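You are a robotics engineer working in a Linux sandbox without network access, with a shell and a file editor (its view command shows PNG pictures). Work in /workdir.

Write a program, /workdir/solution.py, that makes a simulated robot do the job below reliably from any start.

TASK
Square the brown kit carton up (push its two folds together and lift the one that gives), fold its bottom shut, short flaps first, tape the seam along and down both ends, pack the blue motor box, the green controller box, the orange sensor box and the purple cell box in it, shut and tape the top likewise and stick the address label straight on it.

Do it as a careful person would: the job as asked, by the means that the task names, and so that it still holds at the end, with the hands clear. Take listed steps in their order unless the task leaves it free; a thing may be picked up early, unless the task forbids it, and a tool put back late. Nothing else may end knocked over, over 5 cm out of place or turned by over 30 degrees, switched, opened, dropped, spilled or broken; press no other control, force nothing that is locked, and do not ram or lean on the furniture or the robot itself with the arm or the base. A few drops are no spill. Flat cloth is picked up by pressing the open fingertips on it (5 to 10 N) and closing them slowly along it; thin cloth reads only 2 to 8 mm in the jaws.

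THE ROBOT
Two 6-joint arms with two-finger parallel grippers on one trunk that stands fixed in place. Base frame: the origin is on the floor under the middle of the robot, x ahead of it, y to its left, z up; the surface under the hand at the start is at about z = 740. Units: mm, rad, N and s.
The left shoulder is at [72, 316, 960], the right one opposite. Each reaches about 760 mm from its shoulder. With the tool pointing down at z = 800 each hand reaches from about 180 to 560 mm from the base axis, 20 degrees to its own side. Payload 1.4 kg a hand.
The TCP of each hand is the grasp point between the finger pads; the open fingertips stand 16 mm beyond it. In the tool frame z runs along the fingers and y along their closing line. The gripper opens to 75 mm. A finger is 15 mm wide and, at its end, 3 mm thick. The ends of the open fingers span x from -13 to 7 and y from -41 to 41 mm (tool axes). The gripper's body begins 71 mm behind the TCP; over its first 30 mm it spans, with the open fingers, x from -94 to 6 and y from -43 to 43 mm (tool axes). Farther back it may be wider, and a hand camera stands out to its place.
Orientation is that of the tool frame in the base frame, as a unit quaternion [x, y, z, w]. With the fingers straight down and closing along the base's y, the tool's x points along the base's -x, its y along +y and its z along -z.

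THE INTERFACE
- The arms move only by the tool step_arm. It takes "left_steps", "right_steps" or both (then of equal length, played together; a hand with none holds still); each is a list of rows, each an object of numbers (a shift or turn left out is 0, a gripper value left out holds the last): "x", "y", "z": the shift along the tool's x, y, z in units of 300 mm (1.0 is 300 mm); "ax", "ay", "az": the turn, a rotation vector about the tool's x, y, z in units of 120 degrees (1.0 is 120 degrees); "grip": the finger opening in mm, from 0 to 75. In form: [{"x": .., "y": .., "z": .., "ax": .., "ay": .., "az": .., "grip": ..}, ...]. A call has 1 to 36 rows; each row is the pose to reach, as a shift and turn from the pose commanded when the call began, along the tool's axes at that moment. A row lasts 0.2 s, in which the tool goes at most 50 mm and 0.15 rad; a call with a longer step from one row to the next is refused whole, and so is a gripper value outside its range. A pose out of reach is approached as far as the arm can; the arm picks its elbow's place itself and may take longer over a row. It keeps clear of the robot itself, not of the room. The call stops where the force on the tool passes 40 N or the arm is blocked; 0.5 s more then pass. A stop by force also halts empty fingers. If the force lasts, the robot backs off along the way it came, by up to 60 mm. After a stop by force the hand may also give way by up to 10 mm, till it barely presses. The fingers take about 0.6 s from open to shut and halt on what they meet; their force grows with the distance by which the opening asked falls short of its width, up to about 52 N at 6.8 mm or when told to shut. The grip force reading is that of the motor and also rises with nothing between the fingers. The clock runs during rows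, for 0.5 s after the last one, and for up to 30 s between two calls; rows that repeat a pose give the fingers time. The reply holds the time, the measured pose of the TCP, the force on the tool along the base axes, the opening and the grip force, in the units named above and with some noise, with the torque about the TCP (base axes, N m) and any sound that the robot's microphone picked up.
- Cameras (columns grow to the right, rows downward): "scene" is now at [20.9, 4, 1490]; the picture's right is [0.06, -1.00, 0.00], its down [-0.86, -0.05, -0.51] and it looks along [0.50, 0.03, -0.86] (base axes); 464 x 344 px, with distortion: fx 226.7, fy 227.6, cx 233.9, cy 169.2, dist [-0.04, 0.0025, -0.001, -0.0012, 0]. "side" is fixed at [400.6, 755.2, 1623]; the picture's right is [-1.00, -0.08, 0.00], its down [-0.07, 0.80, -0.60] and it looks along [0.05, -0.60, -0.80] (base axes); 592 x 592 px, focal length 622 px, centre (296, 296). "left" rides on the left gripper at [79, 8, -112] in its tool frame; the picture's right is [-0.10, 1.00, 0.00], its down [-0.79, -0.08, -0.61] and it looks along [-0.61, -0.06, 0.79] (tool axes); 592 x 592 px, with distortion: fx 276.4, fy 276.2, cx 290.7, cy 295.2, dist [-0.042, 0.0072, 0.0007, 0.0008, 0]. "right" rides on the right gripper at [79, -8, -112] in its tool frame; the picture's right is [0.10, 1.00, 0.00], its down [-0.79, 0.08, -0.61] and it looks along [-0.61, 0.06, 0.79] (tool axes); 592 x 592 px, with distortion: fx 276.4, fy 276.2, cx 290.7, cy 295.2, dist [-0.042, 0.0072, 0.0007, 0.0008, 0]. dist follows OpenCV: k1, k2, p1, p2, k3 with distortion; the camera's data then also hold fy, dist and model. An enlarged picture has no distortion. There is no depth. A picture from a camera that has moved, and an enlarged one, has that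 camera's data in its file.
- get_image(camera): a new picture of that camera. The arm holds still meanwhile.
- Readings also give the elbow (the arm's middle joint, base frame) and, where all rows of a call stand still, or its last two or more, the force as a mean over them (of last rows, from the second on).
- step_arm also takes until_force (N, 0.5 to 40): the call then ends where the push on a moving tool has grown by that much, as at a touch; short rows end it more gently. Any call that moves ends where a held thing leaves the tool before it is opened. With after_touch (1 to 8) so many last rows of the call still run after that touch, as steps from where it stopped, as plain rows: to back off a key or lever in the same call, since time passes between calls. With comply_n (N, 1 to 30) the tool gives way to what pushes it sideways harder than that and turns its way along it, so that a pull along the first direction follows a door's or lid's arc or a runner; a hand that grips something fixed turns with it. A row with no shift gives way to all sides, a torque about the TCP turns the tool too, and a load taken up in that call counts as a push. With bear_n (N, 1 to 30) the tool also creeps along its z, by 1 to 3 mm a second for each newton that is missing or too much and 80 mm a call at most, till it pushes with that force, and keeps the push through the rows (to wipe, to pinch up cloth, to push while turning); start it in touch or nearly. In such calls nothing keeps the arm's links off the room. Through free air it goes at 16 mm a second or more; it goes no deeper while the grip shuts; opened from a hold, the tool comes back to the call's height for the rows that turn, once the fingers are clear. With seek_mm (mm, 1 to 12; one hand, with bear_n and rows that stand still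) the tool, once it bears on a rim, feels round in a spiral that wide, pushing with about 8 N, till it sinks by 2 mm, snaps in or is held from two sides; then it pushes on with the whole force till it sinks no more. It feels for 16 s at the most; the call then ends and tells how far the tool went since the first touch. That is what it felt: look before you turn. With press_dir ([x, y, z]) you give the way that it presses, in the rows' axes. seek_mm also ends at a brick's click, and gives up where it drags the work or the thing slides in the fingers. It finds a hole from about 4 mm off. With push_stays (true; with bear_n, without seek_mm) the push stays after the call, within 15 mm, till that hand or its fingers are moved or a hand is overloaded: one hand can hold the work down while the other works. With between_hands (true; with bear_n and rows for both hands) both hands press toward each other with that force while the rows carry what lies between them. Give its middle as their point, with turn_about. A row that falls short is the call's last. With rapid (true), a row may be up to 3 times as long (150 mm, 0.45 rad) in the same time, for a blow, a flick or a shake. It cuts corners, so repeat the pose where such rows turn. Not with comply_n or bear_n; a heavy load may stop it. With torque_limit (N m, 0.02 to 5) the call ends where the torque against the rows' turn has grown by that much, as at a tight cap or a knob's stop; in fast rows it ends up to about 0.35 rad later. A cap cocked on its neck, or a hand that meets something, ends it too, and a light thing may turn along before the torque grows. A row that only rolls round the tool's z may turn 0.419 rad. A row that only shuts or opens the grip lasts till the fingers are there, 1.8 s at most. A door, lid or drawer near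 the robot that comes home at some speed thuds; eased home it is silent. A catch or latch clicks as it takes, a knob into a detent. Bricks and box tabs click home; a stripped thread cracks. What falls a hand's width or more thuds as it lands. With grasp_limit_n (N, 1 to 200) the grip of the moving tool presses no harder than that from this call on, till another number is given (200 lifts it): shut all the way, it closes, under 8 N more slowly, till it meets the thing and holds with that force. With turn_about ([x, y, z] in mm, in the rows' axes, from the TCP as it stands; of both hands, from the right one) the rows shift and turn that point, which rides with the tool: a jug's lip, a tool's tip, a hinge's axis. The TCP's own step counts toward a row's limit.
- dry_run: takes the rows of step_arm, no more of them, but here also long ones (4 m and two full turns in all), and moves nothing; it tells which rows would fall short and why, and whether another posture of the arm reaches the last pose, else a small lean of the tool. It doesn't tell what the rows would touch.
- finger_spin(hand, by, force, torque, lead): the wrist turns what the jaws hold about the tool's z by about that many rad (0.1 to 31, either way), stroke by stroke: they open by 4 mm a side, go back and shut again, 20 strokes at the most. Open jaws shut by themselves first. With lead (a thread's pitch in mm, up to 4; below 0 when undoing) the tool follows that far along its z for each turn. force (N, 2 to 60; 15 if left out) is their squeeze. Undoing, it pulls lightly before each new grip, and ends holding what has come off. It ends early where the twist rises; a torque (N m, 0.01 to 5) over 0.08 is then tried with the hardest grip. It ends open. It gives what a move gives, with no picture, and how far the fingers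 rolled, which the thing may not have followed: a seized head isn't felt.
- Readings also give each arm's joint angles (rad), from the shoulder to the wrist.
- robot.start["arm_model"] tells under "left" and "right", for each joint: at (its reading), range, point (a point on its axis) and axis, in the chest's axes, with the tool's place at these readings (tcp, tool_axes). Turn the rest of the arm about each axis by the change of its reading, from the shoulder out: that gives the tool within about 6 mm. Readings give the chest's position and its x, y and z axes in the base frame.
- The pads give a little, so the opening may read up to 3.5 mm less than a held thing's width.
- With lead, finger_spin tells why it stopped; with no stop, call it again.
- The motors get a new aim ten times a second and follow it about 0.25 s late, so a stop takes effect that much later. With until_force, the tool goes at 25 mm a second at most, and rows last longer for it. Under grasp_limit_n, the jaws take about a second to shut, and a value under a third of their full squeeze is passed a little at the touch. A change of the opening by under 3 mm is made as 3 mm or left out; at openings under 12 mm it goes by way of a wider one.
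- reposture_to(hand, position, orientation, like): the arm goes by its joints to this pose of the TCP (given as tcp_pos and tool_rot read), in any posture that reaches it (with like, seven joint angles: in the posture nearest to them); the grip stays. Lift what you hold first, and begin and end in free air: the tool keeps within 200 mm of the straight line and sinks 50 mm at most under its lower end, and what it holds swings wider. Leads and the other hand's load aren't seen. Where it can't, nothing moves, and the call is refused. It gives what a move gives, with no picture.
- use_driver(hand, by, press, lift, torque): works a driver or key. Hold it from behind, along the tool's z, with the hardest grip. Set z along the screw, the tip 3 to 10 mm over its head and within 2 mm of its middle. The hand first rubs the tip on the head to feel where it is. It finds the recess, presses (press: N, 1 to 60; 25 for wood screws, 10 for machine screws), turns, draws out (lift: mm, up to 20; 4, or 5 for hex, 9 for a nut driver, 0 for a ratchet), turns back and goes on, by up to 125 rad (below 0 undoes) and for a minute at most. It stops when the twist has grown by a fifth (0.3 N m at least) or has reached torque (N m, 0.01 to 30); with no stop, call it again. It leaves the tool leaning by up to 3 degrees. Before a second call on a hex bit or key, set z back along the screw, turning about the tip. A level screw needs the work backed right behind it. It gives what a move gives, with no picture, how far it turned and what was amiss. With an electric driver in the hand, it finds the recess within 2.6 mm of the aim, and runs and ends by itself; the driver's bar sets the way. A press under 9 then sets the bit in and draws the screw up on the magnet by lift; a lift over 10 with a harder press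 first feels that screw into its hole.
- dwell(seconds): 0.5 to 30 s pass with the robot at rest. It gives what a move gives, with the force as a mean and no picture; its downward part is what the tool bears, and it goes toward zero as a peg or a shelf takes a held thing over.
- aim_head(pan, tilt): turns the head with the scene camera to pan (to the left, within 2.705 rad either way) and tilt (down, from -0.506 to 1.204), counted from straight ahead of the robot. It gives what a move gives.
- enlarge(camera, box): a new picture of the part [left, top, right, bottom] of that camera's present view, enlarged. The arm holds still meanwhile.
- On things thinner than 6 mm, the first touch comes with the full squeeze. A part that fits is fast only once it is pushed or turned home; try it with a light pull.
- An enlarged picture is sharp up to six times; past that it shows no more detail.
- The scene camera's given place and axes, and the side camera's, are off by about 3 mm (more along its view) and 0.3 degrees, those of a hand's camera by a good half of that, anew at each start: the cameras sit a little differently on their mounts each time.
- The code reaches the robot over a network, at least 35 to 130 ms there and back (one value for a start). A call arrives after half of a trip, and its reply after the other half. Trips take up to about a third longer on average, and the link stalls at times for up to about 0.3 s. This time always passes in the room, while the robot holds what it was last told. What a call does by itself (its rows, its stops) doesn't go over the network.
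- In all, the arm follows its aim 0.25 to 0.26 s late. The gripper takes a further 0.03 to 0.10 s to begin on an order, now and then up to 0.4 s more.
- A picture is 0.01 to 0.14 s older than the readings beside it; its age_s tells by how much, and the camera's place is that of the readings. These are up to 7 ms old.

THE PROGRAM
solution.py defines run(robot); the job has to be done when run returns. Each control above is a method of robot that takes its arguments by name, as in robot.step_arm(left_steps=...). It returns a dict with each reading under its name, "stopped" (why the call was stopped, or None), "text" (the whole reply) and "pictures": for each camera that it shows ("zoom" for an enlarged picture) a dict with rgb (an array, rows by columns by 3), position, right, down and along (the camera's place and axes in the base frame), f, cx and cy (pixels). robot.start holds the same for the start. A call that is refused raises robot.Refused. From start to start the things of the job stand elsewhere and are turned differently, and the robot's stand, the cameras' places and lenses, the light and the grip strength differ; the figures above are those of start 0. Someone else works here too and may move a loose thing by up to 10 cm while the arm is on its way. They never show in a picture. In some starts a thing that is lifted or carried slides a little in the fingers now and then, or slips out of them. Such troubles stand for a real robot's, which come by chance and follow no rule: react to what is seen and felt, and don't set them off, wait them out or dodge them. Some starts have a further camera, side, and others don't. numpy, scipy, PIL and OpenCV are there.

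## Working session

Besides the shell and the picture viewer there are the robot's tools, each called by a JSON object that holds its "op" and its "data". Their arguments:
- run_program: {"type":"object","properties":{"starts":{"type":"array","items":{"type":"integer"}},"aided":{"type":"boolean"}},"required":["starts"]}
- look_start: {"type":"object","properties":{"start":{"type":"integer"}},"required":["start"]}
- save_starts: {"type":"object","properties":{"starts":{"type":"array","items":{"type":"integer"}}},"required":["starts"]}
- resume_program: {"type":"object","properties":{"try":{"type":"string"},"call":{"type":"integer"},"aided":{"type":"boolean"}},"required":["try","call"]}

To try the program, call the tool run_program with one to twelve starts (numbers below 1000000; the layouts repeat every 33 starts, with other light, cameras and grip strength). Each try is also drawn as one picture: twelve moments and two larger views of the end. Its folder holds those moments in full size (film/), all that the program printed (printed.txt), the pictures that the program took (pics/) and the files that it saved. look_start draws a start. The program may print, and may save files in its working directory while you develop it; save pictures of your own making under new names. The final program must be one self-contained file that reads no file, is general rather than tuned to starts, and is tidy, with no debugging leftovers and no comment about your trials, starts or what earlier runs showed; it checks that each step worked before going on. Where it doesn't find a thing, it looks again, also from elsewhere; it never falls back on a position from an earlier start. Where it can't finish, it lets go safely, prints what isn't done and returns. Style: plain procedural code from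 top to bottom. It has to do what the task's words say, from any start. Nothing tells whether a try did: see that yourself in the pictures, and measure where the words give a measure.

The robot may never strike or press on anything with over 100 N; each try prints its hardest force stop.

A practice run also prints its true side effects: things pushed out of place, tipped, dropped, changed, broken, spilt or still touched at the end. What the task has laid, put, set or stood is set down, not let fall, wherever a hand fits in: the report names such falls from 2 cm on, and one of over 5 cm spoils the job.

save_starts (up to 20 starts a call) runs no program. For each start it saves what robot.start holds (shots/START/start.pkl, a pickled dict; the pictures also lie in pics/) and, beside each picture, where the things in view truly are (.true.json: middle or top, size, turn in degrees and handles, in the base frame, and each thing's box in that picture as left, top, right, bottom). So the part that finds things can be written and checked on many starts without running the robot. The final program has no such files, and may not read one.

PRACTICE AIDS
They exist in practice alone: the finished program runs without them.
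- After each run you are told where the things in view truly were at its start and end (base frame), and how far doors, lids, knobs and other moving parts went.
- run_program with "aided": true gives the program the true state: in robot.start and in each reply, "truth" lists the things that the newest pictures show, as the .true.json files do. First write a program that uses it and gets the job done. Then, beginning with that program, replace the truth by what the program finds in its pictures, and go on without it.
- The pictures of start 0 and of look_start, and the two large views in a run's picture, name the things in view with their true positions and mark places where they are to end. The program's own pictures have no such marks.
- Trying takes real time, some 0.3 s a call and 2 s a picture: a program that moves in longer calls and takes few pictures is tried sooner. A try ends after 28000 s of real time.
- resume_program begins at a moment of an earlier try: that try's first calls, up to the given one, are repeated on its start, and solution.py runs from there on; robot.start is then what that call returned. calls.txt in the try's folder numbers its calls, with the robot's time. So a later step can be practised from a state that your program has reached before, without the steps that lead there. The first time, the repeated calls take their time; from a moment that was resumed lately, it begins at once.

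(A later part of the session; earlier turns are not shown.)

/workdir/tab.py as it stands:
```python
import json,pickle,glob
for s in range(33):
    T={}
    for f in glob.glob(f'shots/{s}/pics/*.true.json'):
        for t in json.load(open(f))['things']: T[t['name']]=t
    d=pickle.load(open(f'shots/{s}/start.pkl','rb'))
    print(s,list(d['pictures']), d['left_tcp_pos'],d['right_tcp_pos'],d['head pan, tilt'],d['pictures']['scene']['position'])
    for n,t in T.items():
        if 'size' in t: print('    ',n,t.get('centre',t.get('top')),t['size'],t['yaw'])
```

View /workdir/v/a.png

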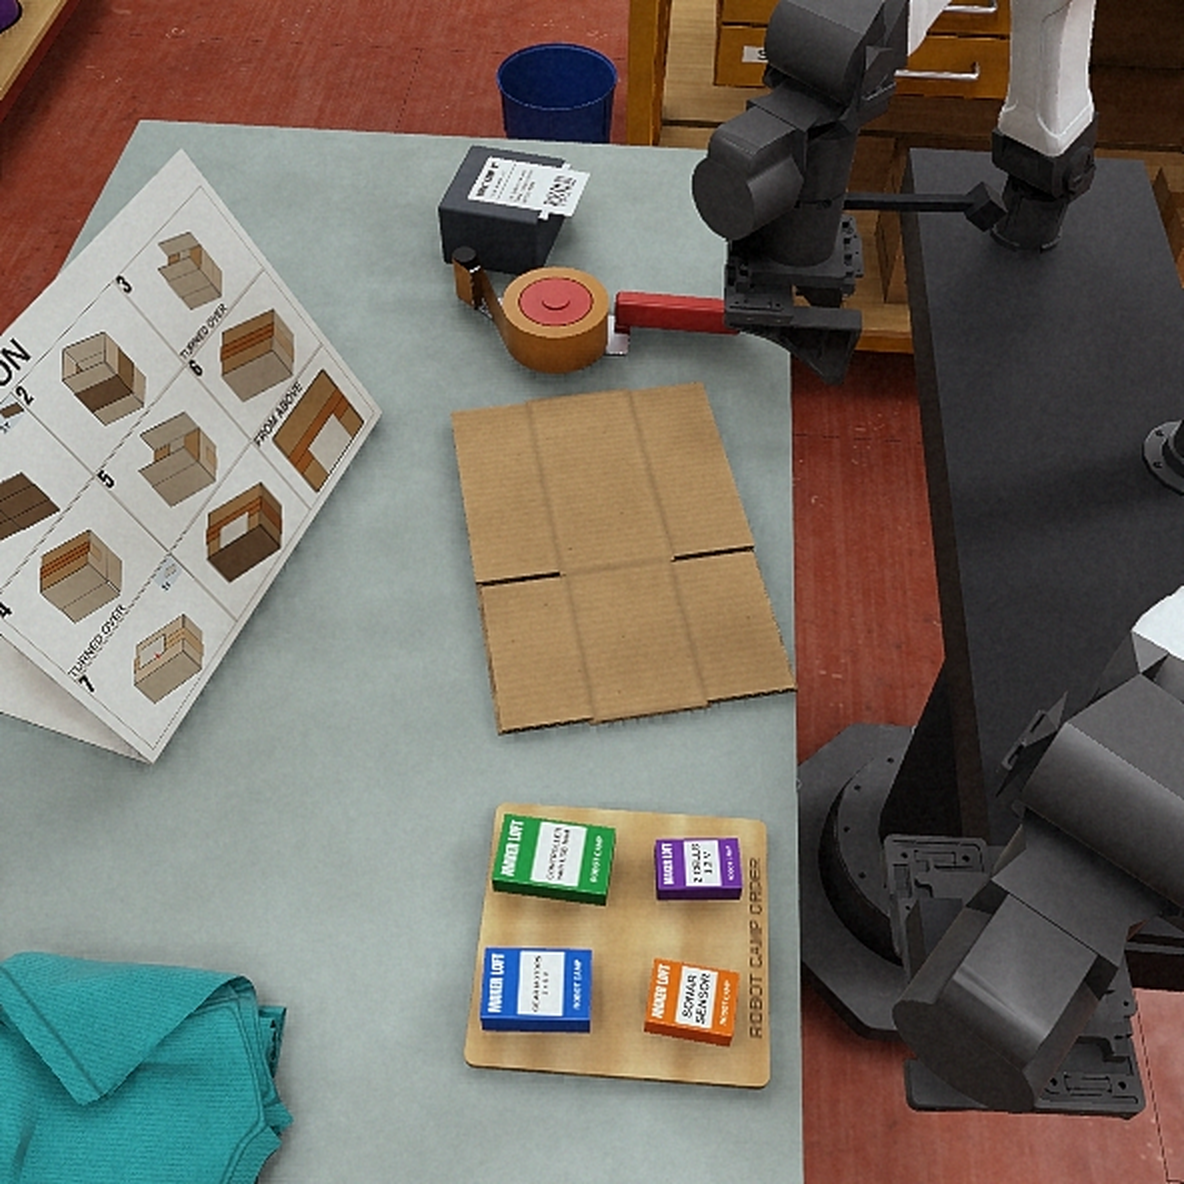

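View /workdir/v/b.png

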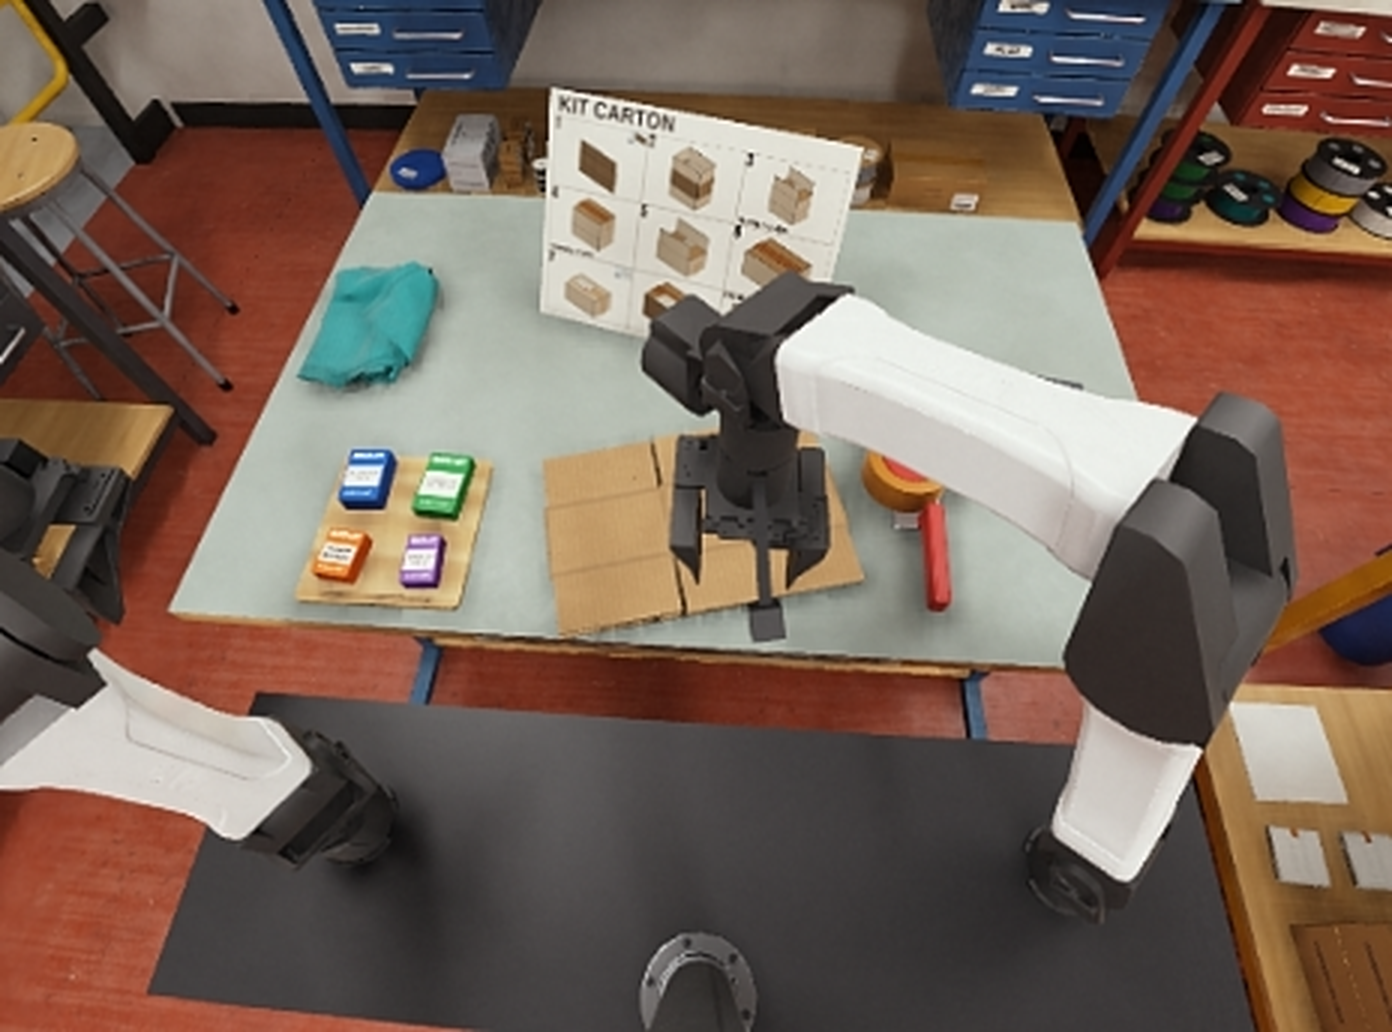

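```bash
cd /workdir; python3 tab.py | tail -n +121 | grep -v "box\|board"; cat > solution.py <<'E'
import json, numpy as np
from PIL import Image
def run(robot):
    print(json.dumps(robot.start.get('truth'), indent=0, default=str).replace('\n',' '))
    print(dir(robot))
    r=robot.step_arm(right_steps=[{'y':-0.15*i} for i in range(1,9)])
    print(r['text']); print(r.keys()); print(r['pictures'].keys())
    r=robot.enlarge(camera='scene', box=[170,20,300,125]); print(r['text']); print({k:v for k,v in r['pictures']['zoom'].items() if k!='rgb'})
    r=robot.enlarge(camera='side', box=[210,110,390,200])
    r=robot.enlarge(camera='side', box=[210,60,310,150])
    r=robot.enlarge(camera='side', box=[0,70,200,390])
    r=robot.enlarge(camera='side', box=[230,270,410,380])
    r=robot.get_image(camera='scene')
    r=robot.get_image(camera='right')
    print(json.dumps(r.get('truth'), default=str))
E
```

```text
     label feeder [555.0, -450.0, 777.0] [120.0, 118.0, 75.0] -90.0
13 ['scene', 'right', 'left', 'side'] [333.1, 209.1, 955.7] [288.9, -421.7, 953.9] [-0.127, 1.103] [  16.4   -8.  1485.9]
     brown kit carton [379.0, -16.0, 742.0] [220.0, 101.0, 4.0] -90.0
     brown kit carton inside [335.0, -16.0, 818.0] [208.0, 138.0] -90.0
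     address label [429.0, -500.0, 815.0] [76.0, 114.0, 0.0] -90.0
     red tape gun [376.0, -345.0, 769.0] [307.0, 125.0, 58.0] 0.0
     label feeder [455.0, -500.0, 777.0] [120.0, 118.0, 75.0] -90.0
14 ['scene', 'right', 'left', 'side'] [225.8, 499.1, 1021.8] [267.2, -58.9, 1002.7] [-0.03, 1.049] [  20.5   -2.  1489.4]
     brown kit carton [416.0, 8.0, 742.0] [220.0, 101.0, 4.0] -70.0
     brown kit carton inside [375.0, -8.0, 818.0] [208.0, 138.0] -70.0
     address label [514.0, -506.0, 815.0] [76.0, 114.0, 0.0] -95.0
15 ['scene', 'right', 'left', 'side'] [233.0, 493.8, 1019.3] [269.8, -45.2, 956.0] [0.003, 1.201] [9.9000e+00 2.0000e-01 1.4802e+03]
     brown kit carton [427.0, 20.0, 742.0] [220.0, 101.0, 4.0] -64.0
     brown kit carton inside [386.0, 1.0, 818.0] [208.0, 138.0] -64.0
     address label [502.0, -494.0, 815.0] [76.0, 114.0, 0.0] -88.0
16 ['scene', 'right', 'left', 'side'] [239.3, 601.9, 957.1] [273.1, 9.3, 956.9] [0.195, 0.993] [  22.8   13.6 1493.3]
     brown kit carton [478.0, 100.0, 742.0] [220.0, 101.0, 4.0] -96.0
     brown kit carton inside [434.0, 105.0, 818.0] [208.0, 138.0] -96.0
     address label [589.0, -398.0, 815.0] [76.0, 114.0, 0.0] -107.0
17 ['scene', 'right', 'left', 'side'] [338.0, 295.7, 955.9] [272.6, -19.4, 956.0] [0.005, 1.075] [1.8800e+01 4.0000e-01 1.4877e+03]
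     brown kit carton [366.0, 82.0, 742.0] [220.0, 101.0, 4.0] -86.0
     brown kit carton inside [321.0, 79.0, 818.0] [208.0, 138.0] -86.0
     address label [443.0, -389.0, 815.0] [76.0, 114.0, 0.0] -102.0
18 ['scene', 'right', 'left', 'side'] [252.0, 473.7, 985.3] [251.2, -105.8, 1012.9] [-0.15, 1.03] [  21.   -10.2 1490.8]
     brown kit carton [487.0, -46.0, 742.0] [220.0, 101.0, 4.0] -69.0
     brown kit carton inside [445.0, -62.0, 818.0] [208.0, 138.0] -69.0
     address label [522.0, -543.0, 815.0] [76.0, 114.0, 0.0] -102.0
19 ['scene', 'right', 'left', 'side'] [231.6, 495.0, 1015.9] [324.4, -79.0, 956.2] [0.051, 0.963] [  25.8    3.6 1495.4]
     brown kit carton [529.0, 34.0, 742.0] [220.0, 101.0, 4.0] -90.0
     brown kit carton inside [485.0, 34.0, 818.0] [208.0, 138.0] -90.0
     address label [598.0, -442.0, 815.0] [76.0, 114.0, 0.0] -109.0
     red tape gun [516.0, -289.0, 769.0] [307.0, 125.0, 58.0] -3.0
20 ['scene', 'right', 'left', 'side'] [352.0, 181.4, 956.1] [320.0, -89.2, 956.6] [-0.14, 1.037] [  20.6   -9.4 1490.2]
     brown kit carton [313.0, -15.0, 742.0] [220.0, 101.0, 4.0] -66.0
     brown kit carton inside [272.0, -33.0, 818.0] [208.0, 138.0] -66.0
     address label [466.0, -490.0, 815.0] [76.0, 114.0, 0.0] -93.0
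21 ['scene', 'right', 'left', 'side'] [312.0, 240.5, 983.1] [293.6, -410.2, 990.5] [-0.073, 0.976] [  25.    -5.2 1494.5]
     brown kit carton [391.0, 0.0, 742.0] [220.0, 101.0, 4.0] -95.0
     brown kit carton inside [347.0, 4.0, 818.0] [208.0, 138.0] -95.0
     address label [428.0, -495.0, 815.0] [76.0, 114.0, 0.0] -88.0
     label feeder [454.0, -494.0, 777.0] [120.0, 118.0, 75.0] -88.0
     red tape gun [437.0, -341.0, 769.0] [307.0, 125.0, 58.0] -1.0
22 ['scene', 'right', 'left', 'side'] [183.4, 533.0, 1019.8] [272.7, 19.0, 979.3] [0.117, 0.969] [  25.1    8.4 1495. ]
     brown kit carton [489.0, 158.0, 742.0] [220.0, 101.0, 4.0] -87.0
     brown kit carton inside [444.0, 156.0, 818.0] [208.0, 138.0] -87.0
     address label [581.0, -411.0, 815.0] [76.0, 114.0, 0.0] -81.0
23 ['scene', 'right', 'left', 'side'] [244.4, 488.3, 956.1] [308.5, -125.4, 1006.6] [-0.148, 1.035] [  20.7   -9.9 1490.4]
     brown kit carton [397.0, -29.0, 742.0] [220.0, 101.0, 4.0] -89.0
     brown kit carton inside [352.0, -30.0, 818.0] [208.0, 138.0] -89.0
     address label [515.0, -541.0, 815.0] [76.0, 114.0, 0.0] -90.0
24 ['scene', 'right', 'left', 'side'] [310.8, 303.6, 1018.8] [272.5, -14.9, 955.8] [0.019, 1.019] [2.2400e+01 1.3000e+00 1.4914e+03]
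     brown kit carton [530.0, 134.0, 742.0] [220.0, 101.0, 4.0] -87.0
     brown kit carton inside [485.0, 132.0, 818.0] [208.0, 138.0] -87.0
     address label [581.0, -399.0, 815.0] [76.0, 114.0, 0.0] -102.0
     red tape gun [533.0, -240.0, 769.0] [307.0, 125.0, 58.0] -3.0
25 ['scene', 'right', 'left', 'side'] [200.1, 519.3, 993.5] [385.4, -428.8, 947.9] [0.03, 1.201] [   9.8    1.6 1480.1]
     brown kit carton [423.0, 50.0, 742.0] [220.0, 101.0, 4.0] -84.0
     brown kit carton inside [379.0, 45.0, 818.0] [208.0, 138.0] -84.0
     address label [501.0, -439.0, 815.0] [76.0, 114.0, 0.0] -94.0
     label feeder [527.0, -441.0, 777.0] [120.0, 118.0, 75.0] -94.0
     red tape gun [431.0, -292.0, 769.0] [307.0, 125.0, 58.0] -2.0
26 ['scene', 'right', 'left', 'side'] [198.9, 625.5, 956.4] [272.8, -0.3, 956.0] [0.042, 1.094] [  17.4    2.7 1486.5]
     brown kit carton [408.0, 129.0, 742.0] [220.0, 101.0, 4.0] -77.0
     brown kit carton inside [365.0, 119.0, 818.0] [208.0, 138.0] -77.0
     address label [443.0, -456.0, 815.0] [76.0, 114.0, 0.0] -96.0
27 ['scene', 'right', 'left', 'side'] [322.5, 381.8, 956.3] [273.3, 6.8, 955.8] [-0.03, 1.161] [  12.9   -1.7 1482.5]
     brown kit carton [317.0, 89.0, 742.0] [220.0, 101.0, 4.0] -95.0
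     brown kit carton inside [273.0, 93.0, 818.0] [208.0, 138.0] -95.0
     address label [358.0, -395.0, 815.0] [76.0, 114.0, 0.0] -103.0
28 ['scene', 'right', 'left', 'side'] [240.8, 487.6, 985.2] [279.7, -434.0, 978.2] [-0.072, 0.995] [  23.9   -5.1 1493.1]
     brown kit carton [467.0, -42.0, 742.0] [220.0, 101.0, 4.0] -108.0
     brown kit carton inside [424.0, -29.0, 818.0] [208.0, 138.0] -108.0
     address label [531.0, -556.0, 815.0] [76.0, 114.0, 0.0] -94.0
     red tape gun [482.0, -410.0, 769.0] [307.0, 125.0, 58.0] 2.0
     label feeder [557.0, -558.0, 777.0] [120.0, 118.0, 75.0] -94.0
29 ['scene', 'right', 'left', 'side'] [245.7, 596.9, 955.9] [300.1, -392.6, 954.0] [-0.007, 1.138] [ 1.4400e+01 -3.0000e-01  1.4838e+03]
     brown kit carton [476.0, 46.0, 742.0] [220.0, 101.0, 4.0] -80.0
     brown kit carton inside [432.0, 38.0, 818.0] [208.0, 138.0] -80.0
     address label [540.0, -463.0, 815.0] [76.0, 114.0, 0.0] -76.0
     label feeder [565.0, -456.0, 777.0] [120.0, 118.0, 75.0] -76.0
     red tape gun [553.0, -290.0, 769.0] [307.0, 125.0, 58.0] 5.0
30 ['scene', 'right', 'left', 'side'] [335.4, 271.5, 992.1] [269.7, -46.4, 956.0] [-0.009, 1.077] [ 1.8700e+01 -5.0000e-01  1.4877e+03]
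     brown kit carton [429.0, 34.0, 742.0] [220.0, 101.0, 4.0] -90.0
     brown kit carton inside [385.0, 34.0, 818.0] [208.0, 138.0] -90.0
     address label [479.0, -450.0, 815.0] [76.0, 114.0, 0.0] -90.0
31 ['scene', 'right', 'left', 'side'] [257.3, 588.1, 956.6] [271.6, -11.8, 956.4] [0.019, 1.089] [1.7800e+01 1.2000e+00 1.4868e+03]
     brown kit carton [479.0, 84.0, 742.0] [220.0, 101.0, 4.0] -90.0
     brown kit carton inside [435.0, 84.0, 818.0] [208.0, 138.0] -90.0
     address label [529.0, -400.0, 815.0] [76.0, 114.0, 0.0] -90.0
     red tape gun [476.0, -245.0, 769.0] [307.0, 125.0, 58.0] 0.0
32 ['scene', 'right', 'left', 'side'] [171.5, 534.0, 962.3] [271.7, -15.5, 962.7] [-0.087, 1.201] [   9.7   -4.9 1480.2]
     brown kit carton [369.0, 97.0, 742.0] [220.0, 101.0, 4.0] -94.0
     brown kit carton inside [325.0, 100.0, 819.0] [208.0, 138.0] -94.0
     address label [364.0, -448.0, 815.0] [76.0, 114.0, 0.0] -97.0
     red tape gun [362.0, -226.0, 769.0] [307.0, 125.0, 58.0] -7.0
```

{"op": "run_program", "data": {"starts": [0], "aided": true}}

```text
start 0: the program ran to its end; ended at 3 s after 8 calls; force stops 0; side effects: none; picture: runs/003_start0/film.png
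truly, at the start (base frame, mm): brown kit carton middle [423.0, 109.0, 742.0], turned -75.0 degrees; blue motor box middle [461.0, 458.0, 762.0], turned -86.0 degrees; brown kit carton inside top [380.0, 98.0, 818.0], turned -75.0 degrees; green controller box middle [460.0, 358.0, 759.0], turned -93.0 degrees; orange sensor box middle [353.0, 456.0, 760.0], turned -95.0 degrees; purple cell box middle [353.0, 356.0, 759.0], turned -84.0 degrees; address label middle [563.0, -391.0, 815.0], turned -100.0 degrees; brown kit carton back bottom flap middle [375.0, -59.0, 751.0], turned to 0.0 degrees (shut 90.0, open 0.0); brown kit carton front bottom flap middle [337.0, 86.0, 742.0], turned to 0.0 degrees (shut 90.0, open 0.0); brown kit carton left bottom flap middle [332.0, 121.0, 748.0], turned to 0.0 degrees (shut 90.0, open 0.0); brown kit carton back wall middle [461.0, -36.0, 751.0], turned to 178.0 degrees (shut 90.0, open 0.0); brown kit carton left wall middle [414.0, 143.0, 748.0], turned to 2.0 degrees (shut 90.0, open 0.0); brown kit carton back top flap middle [547.0, -14.0, 751.0], turned to 0.0 degrees (shut 90.0, open 0.0); brown kit carton front top flap middle [509.0, 131.0, 742.0], turned to 0.0 degrees (shut 90.0, open 0.0); order board middle [404.0, 407.0, 744.0], turned -89.0 degrees; brown kit carton left top flap middle [496.0, 164.0, 748.0], turned to 0.0 degrees (shut 90.0, open 0.0)
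truly, at the end (base frame, mm): brown kit carton middle [423.0, 109.0, 742.0], turned -75.0 degrees; blue motor box middle [461.0, 458.0, 762.0], turned -86.0 degrees; brown kit carton inside top [380.0, 98.0, 818.0], turned -75.0 degrees; green controller box middle [460.0, 358.0, 759.0], turned -93.0 degrees; orange sensor box middle [353.0, 456.0, 760.0], turned -95.0 degrees; purple cell box middle [353.0, 356.0, 759.0], turned -84.0 degrees; address label middle [563.0, -391.0, 815.0], turned -100.0 degrees; red tape gun middle [482.0, -240.0, 769.0], turned -2.0 degrees; order board middle [404.0, 407.0, 744.0], turned -89.0 degrees; label feeder middle [589.0, -395.0, 777.0], turned -100.0 degrees; brown kit carton right bottom flap middle [388.0, -92.0, 744.0], turned to -0.0 degrees (shut 90.0, open 0.0); brown kit carton back bottom flap middle [375.0, -59.0, 751.0], turned to 0.0 degrees (shut 90.0, open 0.0); brown kit carton right wall middle [470.0, -70.0, 744.0], turned to 2.0 degrees (shut 90.0, open 0.0); brown kit carton back wall middle [461.0, -36.0, 751.0], turned to 178.0 degrees (shut 90.0, open 0.0)
truly, parts that move: brown kit carton back bottom flap turns from 90 (shut) to 0 (open) degrees: 0 at the start, 0 to 0 on the way, 0 at the end; brown kit carton front bottom flap turns from 90 (shut) to 0 (open) degrees: 0 at the start, 0 to 0 on the way, 0 at the end; brown kit carton left bottom flap turns from 90 (shut) to 0 (open) degrees: 0 at the start, 0 to 0 on the way, 0 at the end; brown kit carton back wall turns from 90 (shut) to 0 (open) degrees: 178 at the start, 178 to 178 on the way, 178 at the end; brown kit carton left wall turns from 90 (shut) to 0 (open) degrees: 2 at the start, 2 to 2 on the way, 2 at the end; brown kit carton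 back top flap turns from 90 (shut) to 0 (open) degrees: 0 at the start, 0 to 0 on the way, 0 at the end; brown kit carton front top flap turns from 90 (shut) to 0 (open) degrees: 0 at the start, 0 to 0 on the way, 0 at the end; brown kit carton left top flap turns from 90 (shut) to 0 (open) degrees: 0 at the start, 0 to 0 on the way, 0 at the end
490. ]), 'right': array([ 0.0597, -0.9982,  0.    ]), 'down': array([-0.8612, -0.0515, -0.5057]), 'along': array([ 0.5048,  0.0302, -0.8627]), 'f': 733.5, 'cx': 227.6, 'cy': 490.4, 'age_s': 0.043}
[{"name": "brown kit carton", "centre": [423.0, 109.0, 742.0], "size": [220.0, 101.0, 4.0], "yaw": -75.0, "tilt": 0, "foot_top_z": [740.0, 743.0]}, {"name": "blue motor box", "centre": [461.0, 458.0, 762.0], "size": [50.0, 75.0, 28.0], "yaw": -86.0, "tilt": 0, "foot_top_z": [748.0, 776.0]}, {"name": "brown kit carton inside", "top": [380.0, 98.0, 818.0], "size": [208.0, 138.0], "yaw": -75.0}, {"name": "green controller box", "centre": [460.0, 358.0, 759.0], "size": [54.0, 85.0, 22.0], "yaw": -93.0, "tilt": 0, "foot_top_z": [748.0, 770.0]}, {"name": "orange sensor box", "centre": [353.0, 456.0, 760.0], "size": [45.0, 60.0, 24.0], "yaw": -95.0, "tilt": 0, "foot_top_z": [748.0, 772.0]}, {"name": "purple cell box", "centre": [353.0, 356.0, 759.0], "size": [40.0, 62.0, 22.0], "yaw": -84.0, "tilt": 0, "foot_top_z": [748.0, 770.0]}, {"name": "address label", "centre": [563.0, -391.0, 815.0], "size": [76.0, 114.0, 0.0], "yaw": -100.0, "tilt": 0, "foot_top_z": [814.0, 816.0]}, {"name": "red tape gun", "centre": [482.0, -240.0, 769.0], "size": [307.0, 125.0, 58.0], "yaw": -2.0, "tilt": 0, "foot_top_z": [740.0, 798.0], "handles": [[388.0, -254.0, 769.0]]}, {"name": "order board", "centre": [404.0, 407.0, 744.0], "size": [200.0, 210.0, 8.0], "yaw":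 -89.0, "tilt": 0, "foot_top_z": [740.0, 748.0]}, {"name": "label feeder", "centre": [589.0, -395.0, 777.0], "size": [120.0, 118.0, 75.0], "yaw": -100.0, "tilt": 0, "foot_top_z": [740.0, 815.0]}, {"name": "brown kit carton right bottom flap", "centre": [388.0, -92.0, 744.0], "handles": [[353.0, -76.0, 744.0]], "moves": "turns", "axis": [-0.25, 0.97, -0.03], "pivot": [425.0, -82.0, 744.0], "now": -0.0, "shut_open": [90.0, 0.0]}, {"name": "brown kit carton back bottom flap", "centre": [375.0, -59.0, 751.0], "handles": [[355.0, -101.0, 751.0]], "moves": "turns", "axis": [0.25, -0.97, 0.0], "pivot": [412.0, -49.0, 751.0], "now": 0.0, "shut_open": [90.0, 0.0]}, {"name": "brown kit carton right wall", "centre": [470.0, -70.0, 744.0], "moves": "turns", "axis": [-0.97, -0.25, 0.0], "pivot": [451.0, 2.0, 743.0], "now": 2.0, "shut_open": [90.0, 0.0]}, {"name": "brown kit carton back wall", "centre": [461.0, -36.0, 751.0], "moves": "turns", "axis": [-0.97, -0.25, 0.0], "pivot": [489.0, -143.0, 749.0], "now": 178.0, "shut_open": [90.0, 0.0]}]
```

```bash
cd /workdir; ls -R runs/003_start0; cat runs/003_start0/calls.txt; cat runs/003_start0/printed.txt | cut -c1-1500 | tail -n +2 | head -40
```

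```text
runs/003_start0:
calls.txt
film
film.png
pics
printed.txt
solution.py

runs/003_start0/film:
00_0s.png
01_0s.png
02_0s.png
03_3s.png
04_3s.png
05_3s.png
06_3s.png
07_3s.png
08_3s.png
09_3s.png
10_3s.png
11_3s.png

runs/003_start0/pics:
000_left.json
000_left.png
000_right.json
000_right.png
000_scene.json
000_scene.png
000_side.json
000_side.png
002_zoom.json
002_zoom.png
003_zoom.json
003_zoom.png
004_zoom.json
004_zoom.png
005_zoom.json
005_zoom.png
006_zoom.json
006_zoom.png
007_scene.json
007_scene.png
008_right.json
008_right.png
1 2.2 s step_arm
2 2.2 s enlarge
3 2.3 s enlarge
4 2.4 s enlarge
5 2.4 s enlarge
6 2.5 s enlarge
7 2.6 s get_image
8 2.6 s get_image
['Refused', '__class__', '__delattr__', '__dict__', '__dir__', '__doc__', '__eq__', '__firstlineno__', '__format__', '__ge__', '__getattr__', '__getattribute__', '__getstate__', '__gt__', '__hash__', '__init__', '__init_subclass__', '__le__', '__lt__', '__module__', '__ne__', '__new__', '__reduce__', '__reduce_ex__', '__repr__', '__setattr__', '__sizeof__', '__static_attributes__', '__str__', '__subclasshook__', '__weakref__', '_answer', '_n', 'start']
t: 2.2
left_tcp_pos: [183.1, 528.6, 995.2]
left_tool_rot: [-0.002, 1.0, 0.008, -0.002]
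left_wrist_force: [-0.6, 0.1, 0.3]
left_torque: [0.01, 0.02, 0.0]
left_width: 75.1
left_finger_force: 0.1
left_joint angles: [-0.934, 0.033, 0.0, 1.733, 1.365, 1.581, -0.93]
left_elbow: [76.9, 322.9, 1224.0]
right_tcp_pos: [272.3, -381.9, 956.2]
right_tool_rot: [-0.001, 1.0, -0.006, 0.002]
right_wrist_force: [-2.3, 0.4, -0.9]
right_torque: [-0.03, 0.02, -0.04]
right_width: 75.1
right_finger_force: 0.1
right_joint angles: [-0.302, -0.014, 0.0, 1.932, 1.215, 1.581, -0.305]
right_elbow: [75.8, -305.0, 1224.0]
right joints allow a turn about the tool's z of: [2.443, -1.745]
chest position: [0.1, -0.1, 959.9]
chest axes: [[1.0, 0.0, 0.0], [0.0, 1.0, 0.0], [0.0, 0.0, 1.0]]
head pan, tilt: [0.059, 1.04]
dict_keys(['stopped', 'text', 't', 'left_tcp_pos', 'left_tool_rot', 'left_wrist_force', 'left_torque', 'left_width', 'left_finger_force', 'left_joint angles', 'left_elbow', 'right_tcp_pos', 'right_tool_rot', 'right_wrist_force', 'right_torque', 'right_width', 'right_finger_force', 'right_joint angles', 'right_elbow', "right joints allow a turn about the tool's z of", 'chest position', 'chest axes', 'head pan, tilt', 'truth', 'pictures'])
dict_keys([])
3.24 times; it has an f, cx and cy of its own
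{'position': array([  20.9,    4. , 1490. ]), 'right': array([ 0.0597, -0.9982,  0.    ]), 'down': array([-0.8612, -0.0515, -0.5057]), 'along': array([ 0.5048,  0.0302, -0.8627]), 'f': 733.5, 'cx': 227.6, 'cy': 490.4, 'age_s': 0.043}
[{"name": "brown kit carton", "centre": [423.0, 109.0, 742.0], "size": [220.0, 101.0, 4.0], "yaw": -75.0, "tilt": 0, "foot_top_z": [740.0, 743.0]}, {"name": "blue motor box", "centre": [461.0, 458.0, 762.0], "size": [50.0, 75.0, 28.0], "yaw": -86.0, "tilt": 0, "foot_top_z": [748.0, 776.0]}, {"name": "brown kit carton inside", "top": [380.0, 98.0, 818.0], "size": [208.0, 138.0], "yaw": -75.0}, {"name": "green controller box", "centre": [460.0, 358.0, 759.0], "size": [54.0, 85.0, 22.0], "yaw": -93.0, "tilt": 0, "foot_top_z": [748.0, 770.0]}, {"name": "orange sensor box", "centre": [353.0, 456.0, 760.0], "size": [45.0, 60.0, 24.0], "yaw": -95.0, "tilt": 0, "foot_top_z": [748.0, 772.0]}, {"name": "purple cell box", "centre": [353.0, 356.0, 759.0], "size": [40.0, 62.0, 22.0], "yaw": -84.0, "tilt": 0, "foot_top_z": [748.0, 770.0]}, {"name": "address label", "centre": [563.0, -391.0, 815.0], "size": [76.0, 114.0, 0.0], "yaw": -100.0, "tilt": 0, "foot_top_z": [814.0, 816.0]}, {"name": "red tape gun", "centre": [482.0, -240.0, 769.0], "size": [307.0, 125.0, 58.0], "yaw": -2.0, "tilt": 0, "foot_top_z": [740.0, 798.0], "handles": [[388.0, -254.0, 769.0]]}, {"name": "order board", "centre": [404.0, 407.0, 744.0], "size": [200.0, 210.0, 8.0], "yaw": -89.0, "tilt": 0, "foot_top_z": [740.0, 748.0]}, {"name": "label feeder", "centre": [589.0, -395.0, 777.0], "size": [120.0, 118.0, 75.0], "yaw": -100.0, "tilt": 0, "foot_top_z": [740.0, 815.0]}, {"name": "brown kit carton right bottom flap", "
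```

View /workdir/runs/003_start0/film.png

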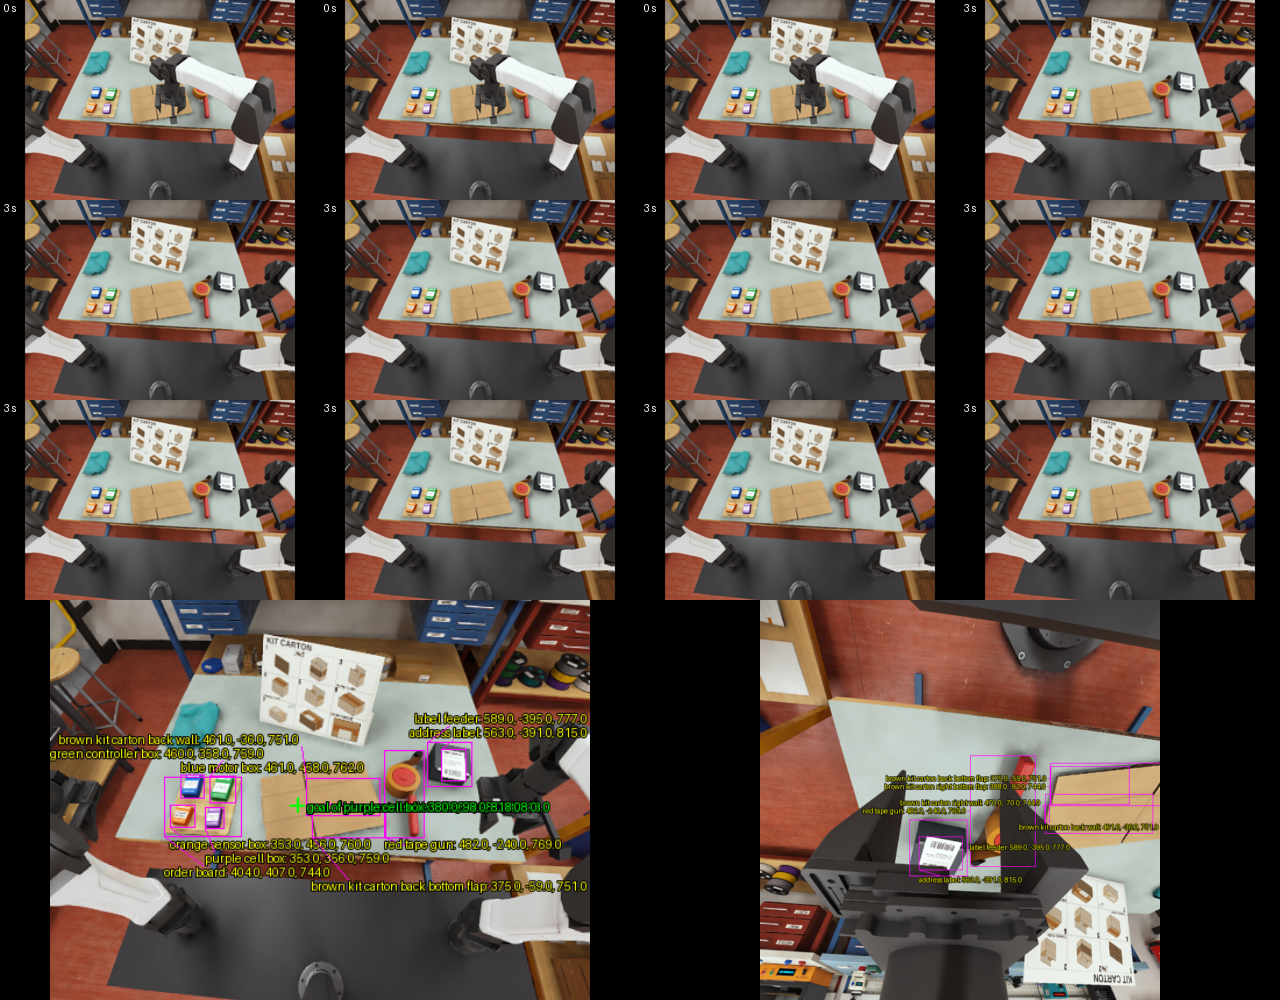

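```bash
cd /workdir; python3 -c "
from PIL import Image
import glob
for f in sorted(glob.glob('runs/003_start0/pics/*zoom.png')+glob.glob('runs/003_start0/film/*')[:1]): print(f,Image.open(f).size)
ims=[Image.open(f'runs/003_start0/pics/00{i}_zoom.png') for i in (2,3,4,6)]
ims[0].resize((ims[0].width*3,ims[0].height*3),Image.LANCZOS).save('v/a.png')
W=Image.new('RGB',(1200,1200))
W.paste(ims[1].resize((ims[1].width*2,ims[1].height*2),Image.LANCZOS),(0,0));W.paste(ims[2],(0,600));W.paste(ims[3],(600,600));W.save('v/b.png')
"
```

```text
runs/003_start0/film/01_0s.png (640, 400)
runs/003_start0/pics/002_zoom.png (464, 348)
runs/003_start0/pics/003_zoom.png (592, 592)
runs/003_start0/pics/004_zoom.png (592, 592)
runs/003_start0/pics/005_zoom.png (592, 592)
runs/003_start0/pics/006_zoom.png (592, 592)
```

View /workdir/v/a.png

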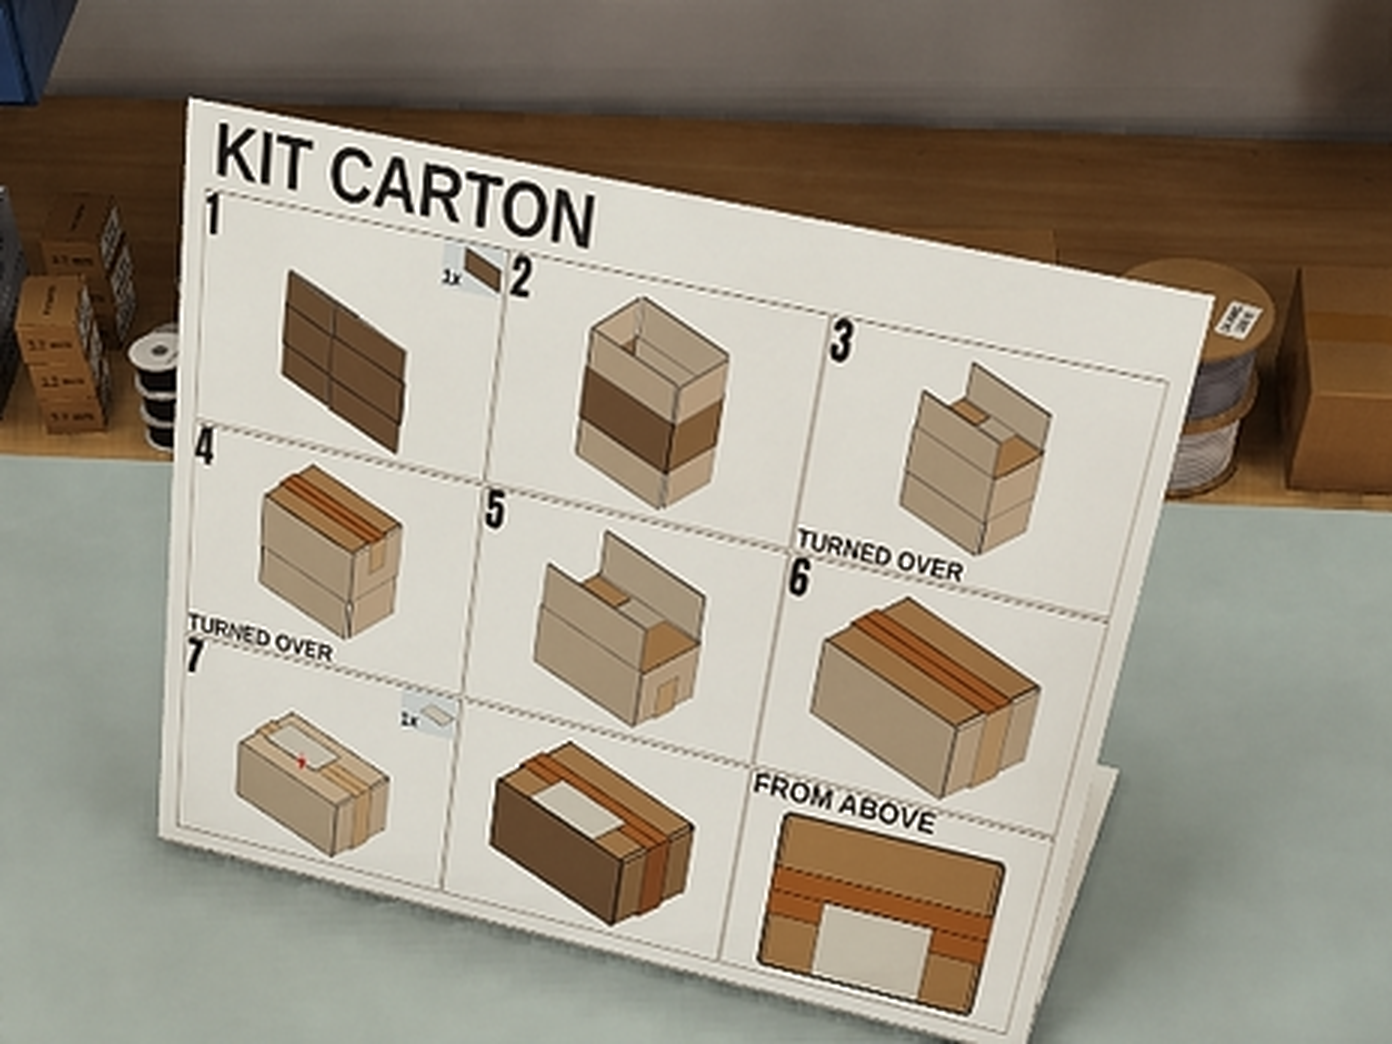

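View /workdir/v/b.png

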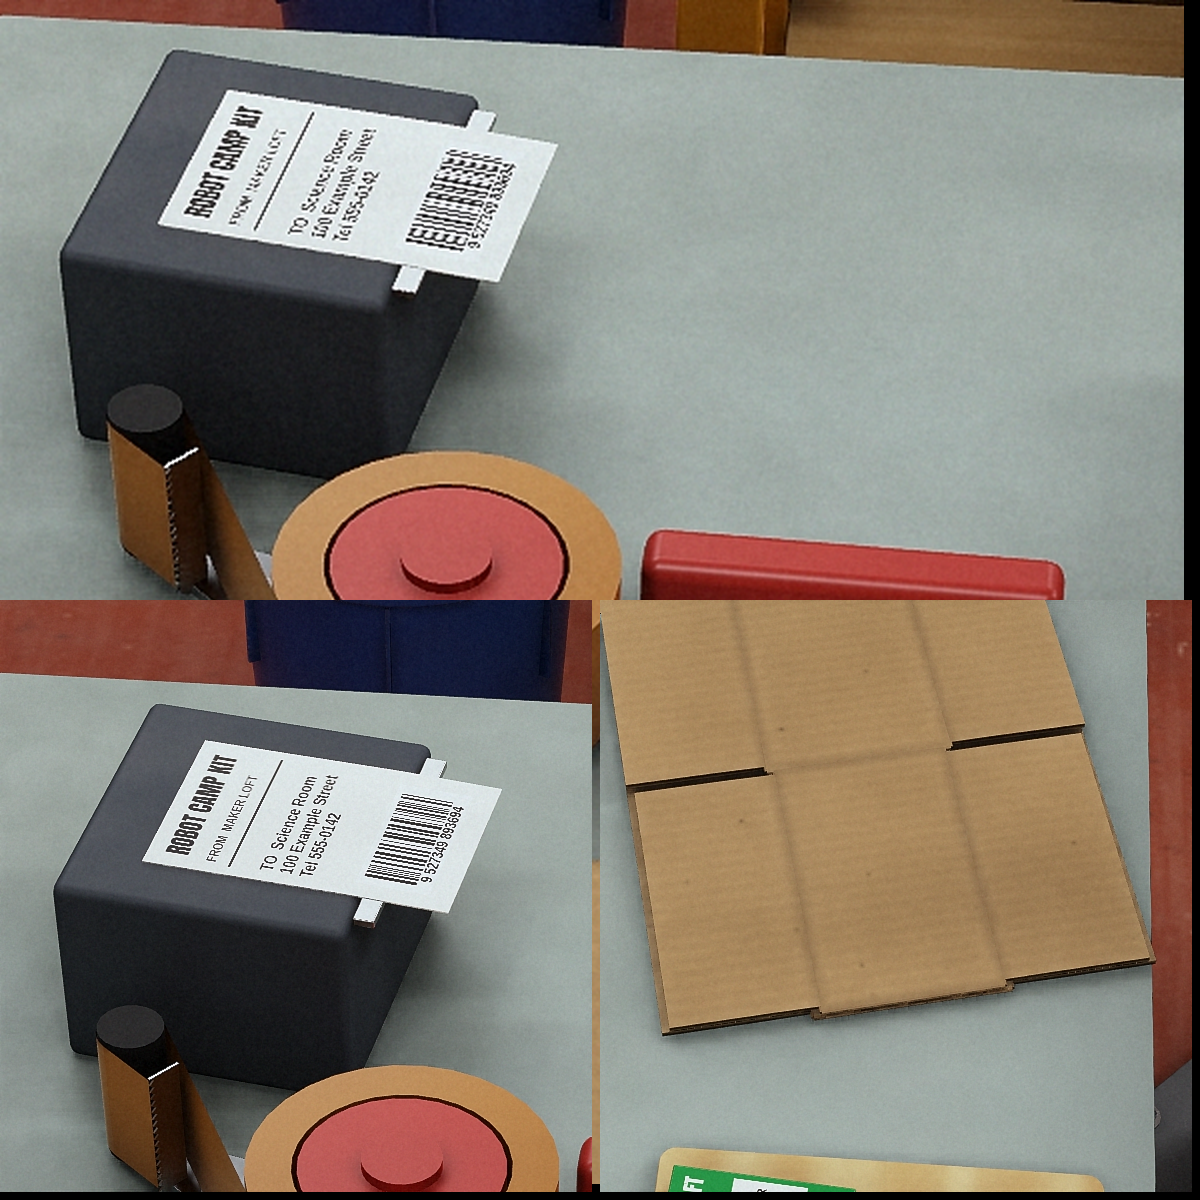

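```bash
cd /workdir; python3 -c "
from PIL import Image, ImageDraw
for k,rng in enumerate([range(0,12),range(12,24),range(24,33)]):
    W=Image.new('RGB',(464*4,344*3))
    for i,s in enumerate(rng):
        im=Image.open(f'shots/{s}/pics/000_scene.png').convert('RGB'); ImageDraw.Draw(im).text((5,330),str(s),fill='yellow'); W.paste(im,(464*(i%4),344*(i//4)))
    W.save(f'v/m{k}.png')
"
```

```text
(no output)
```

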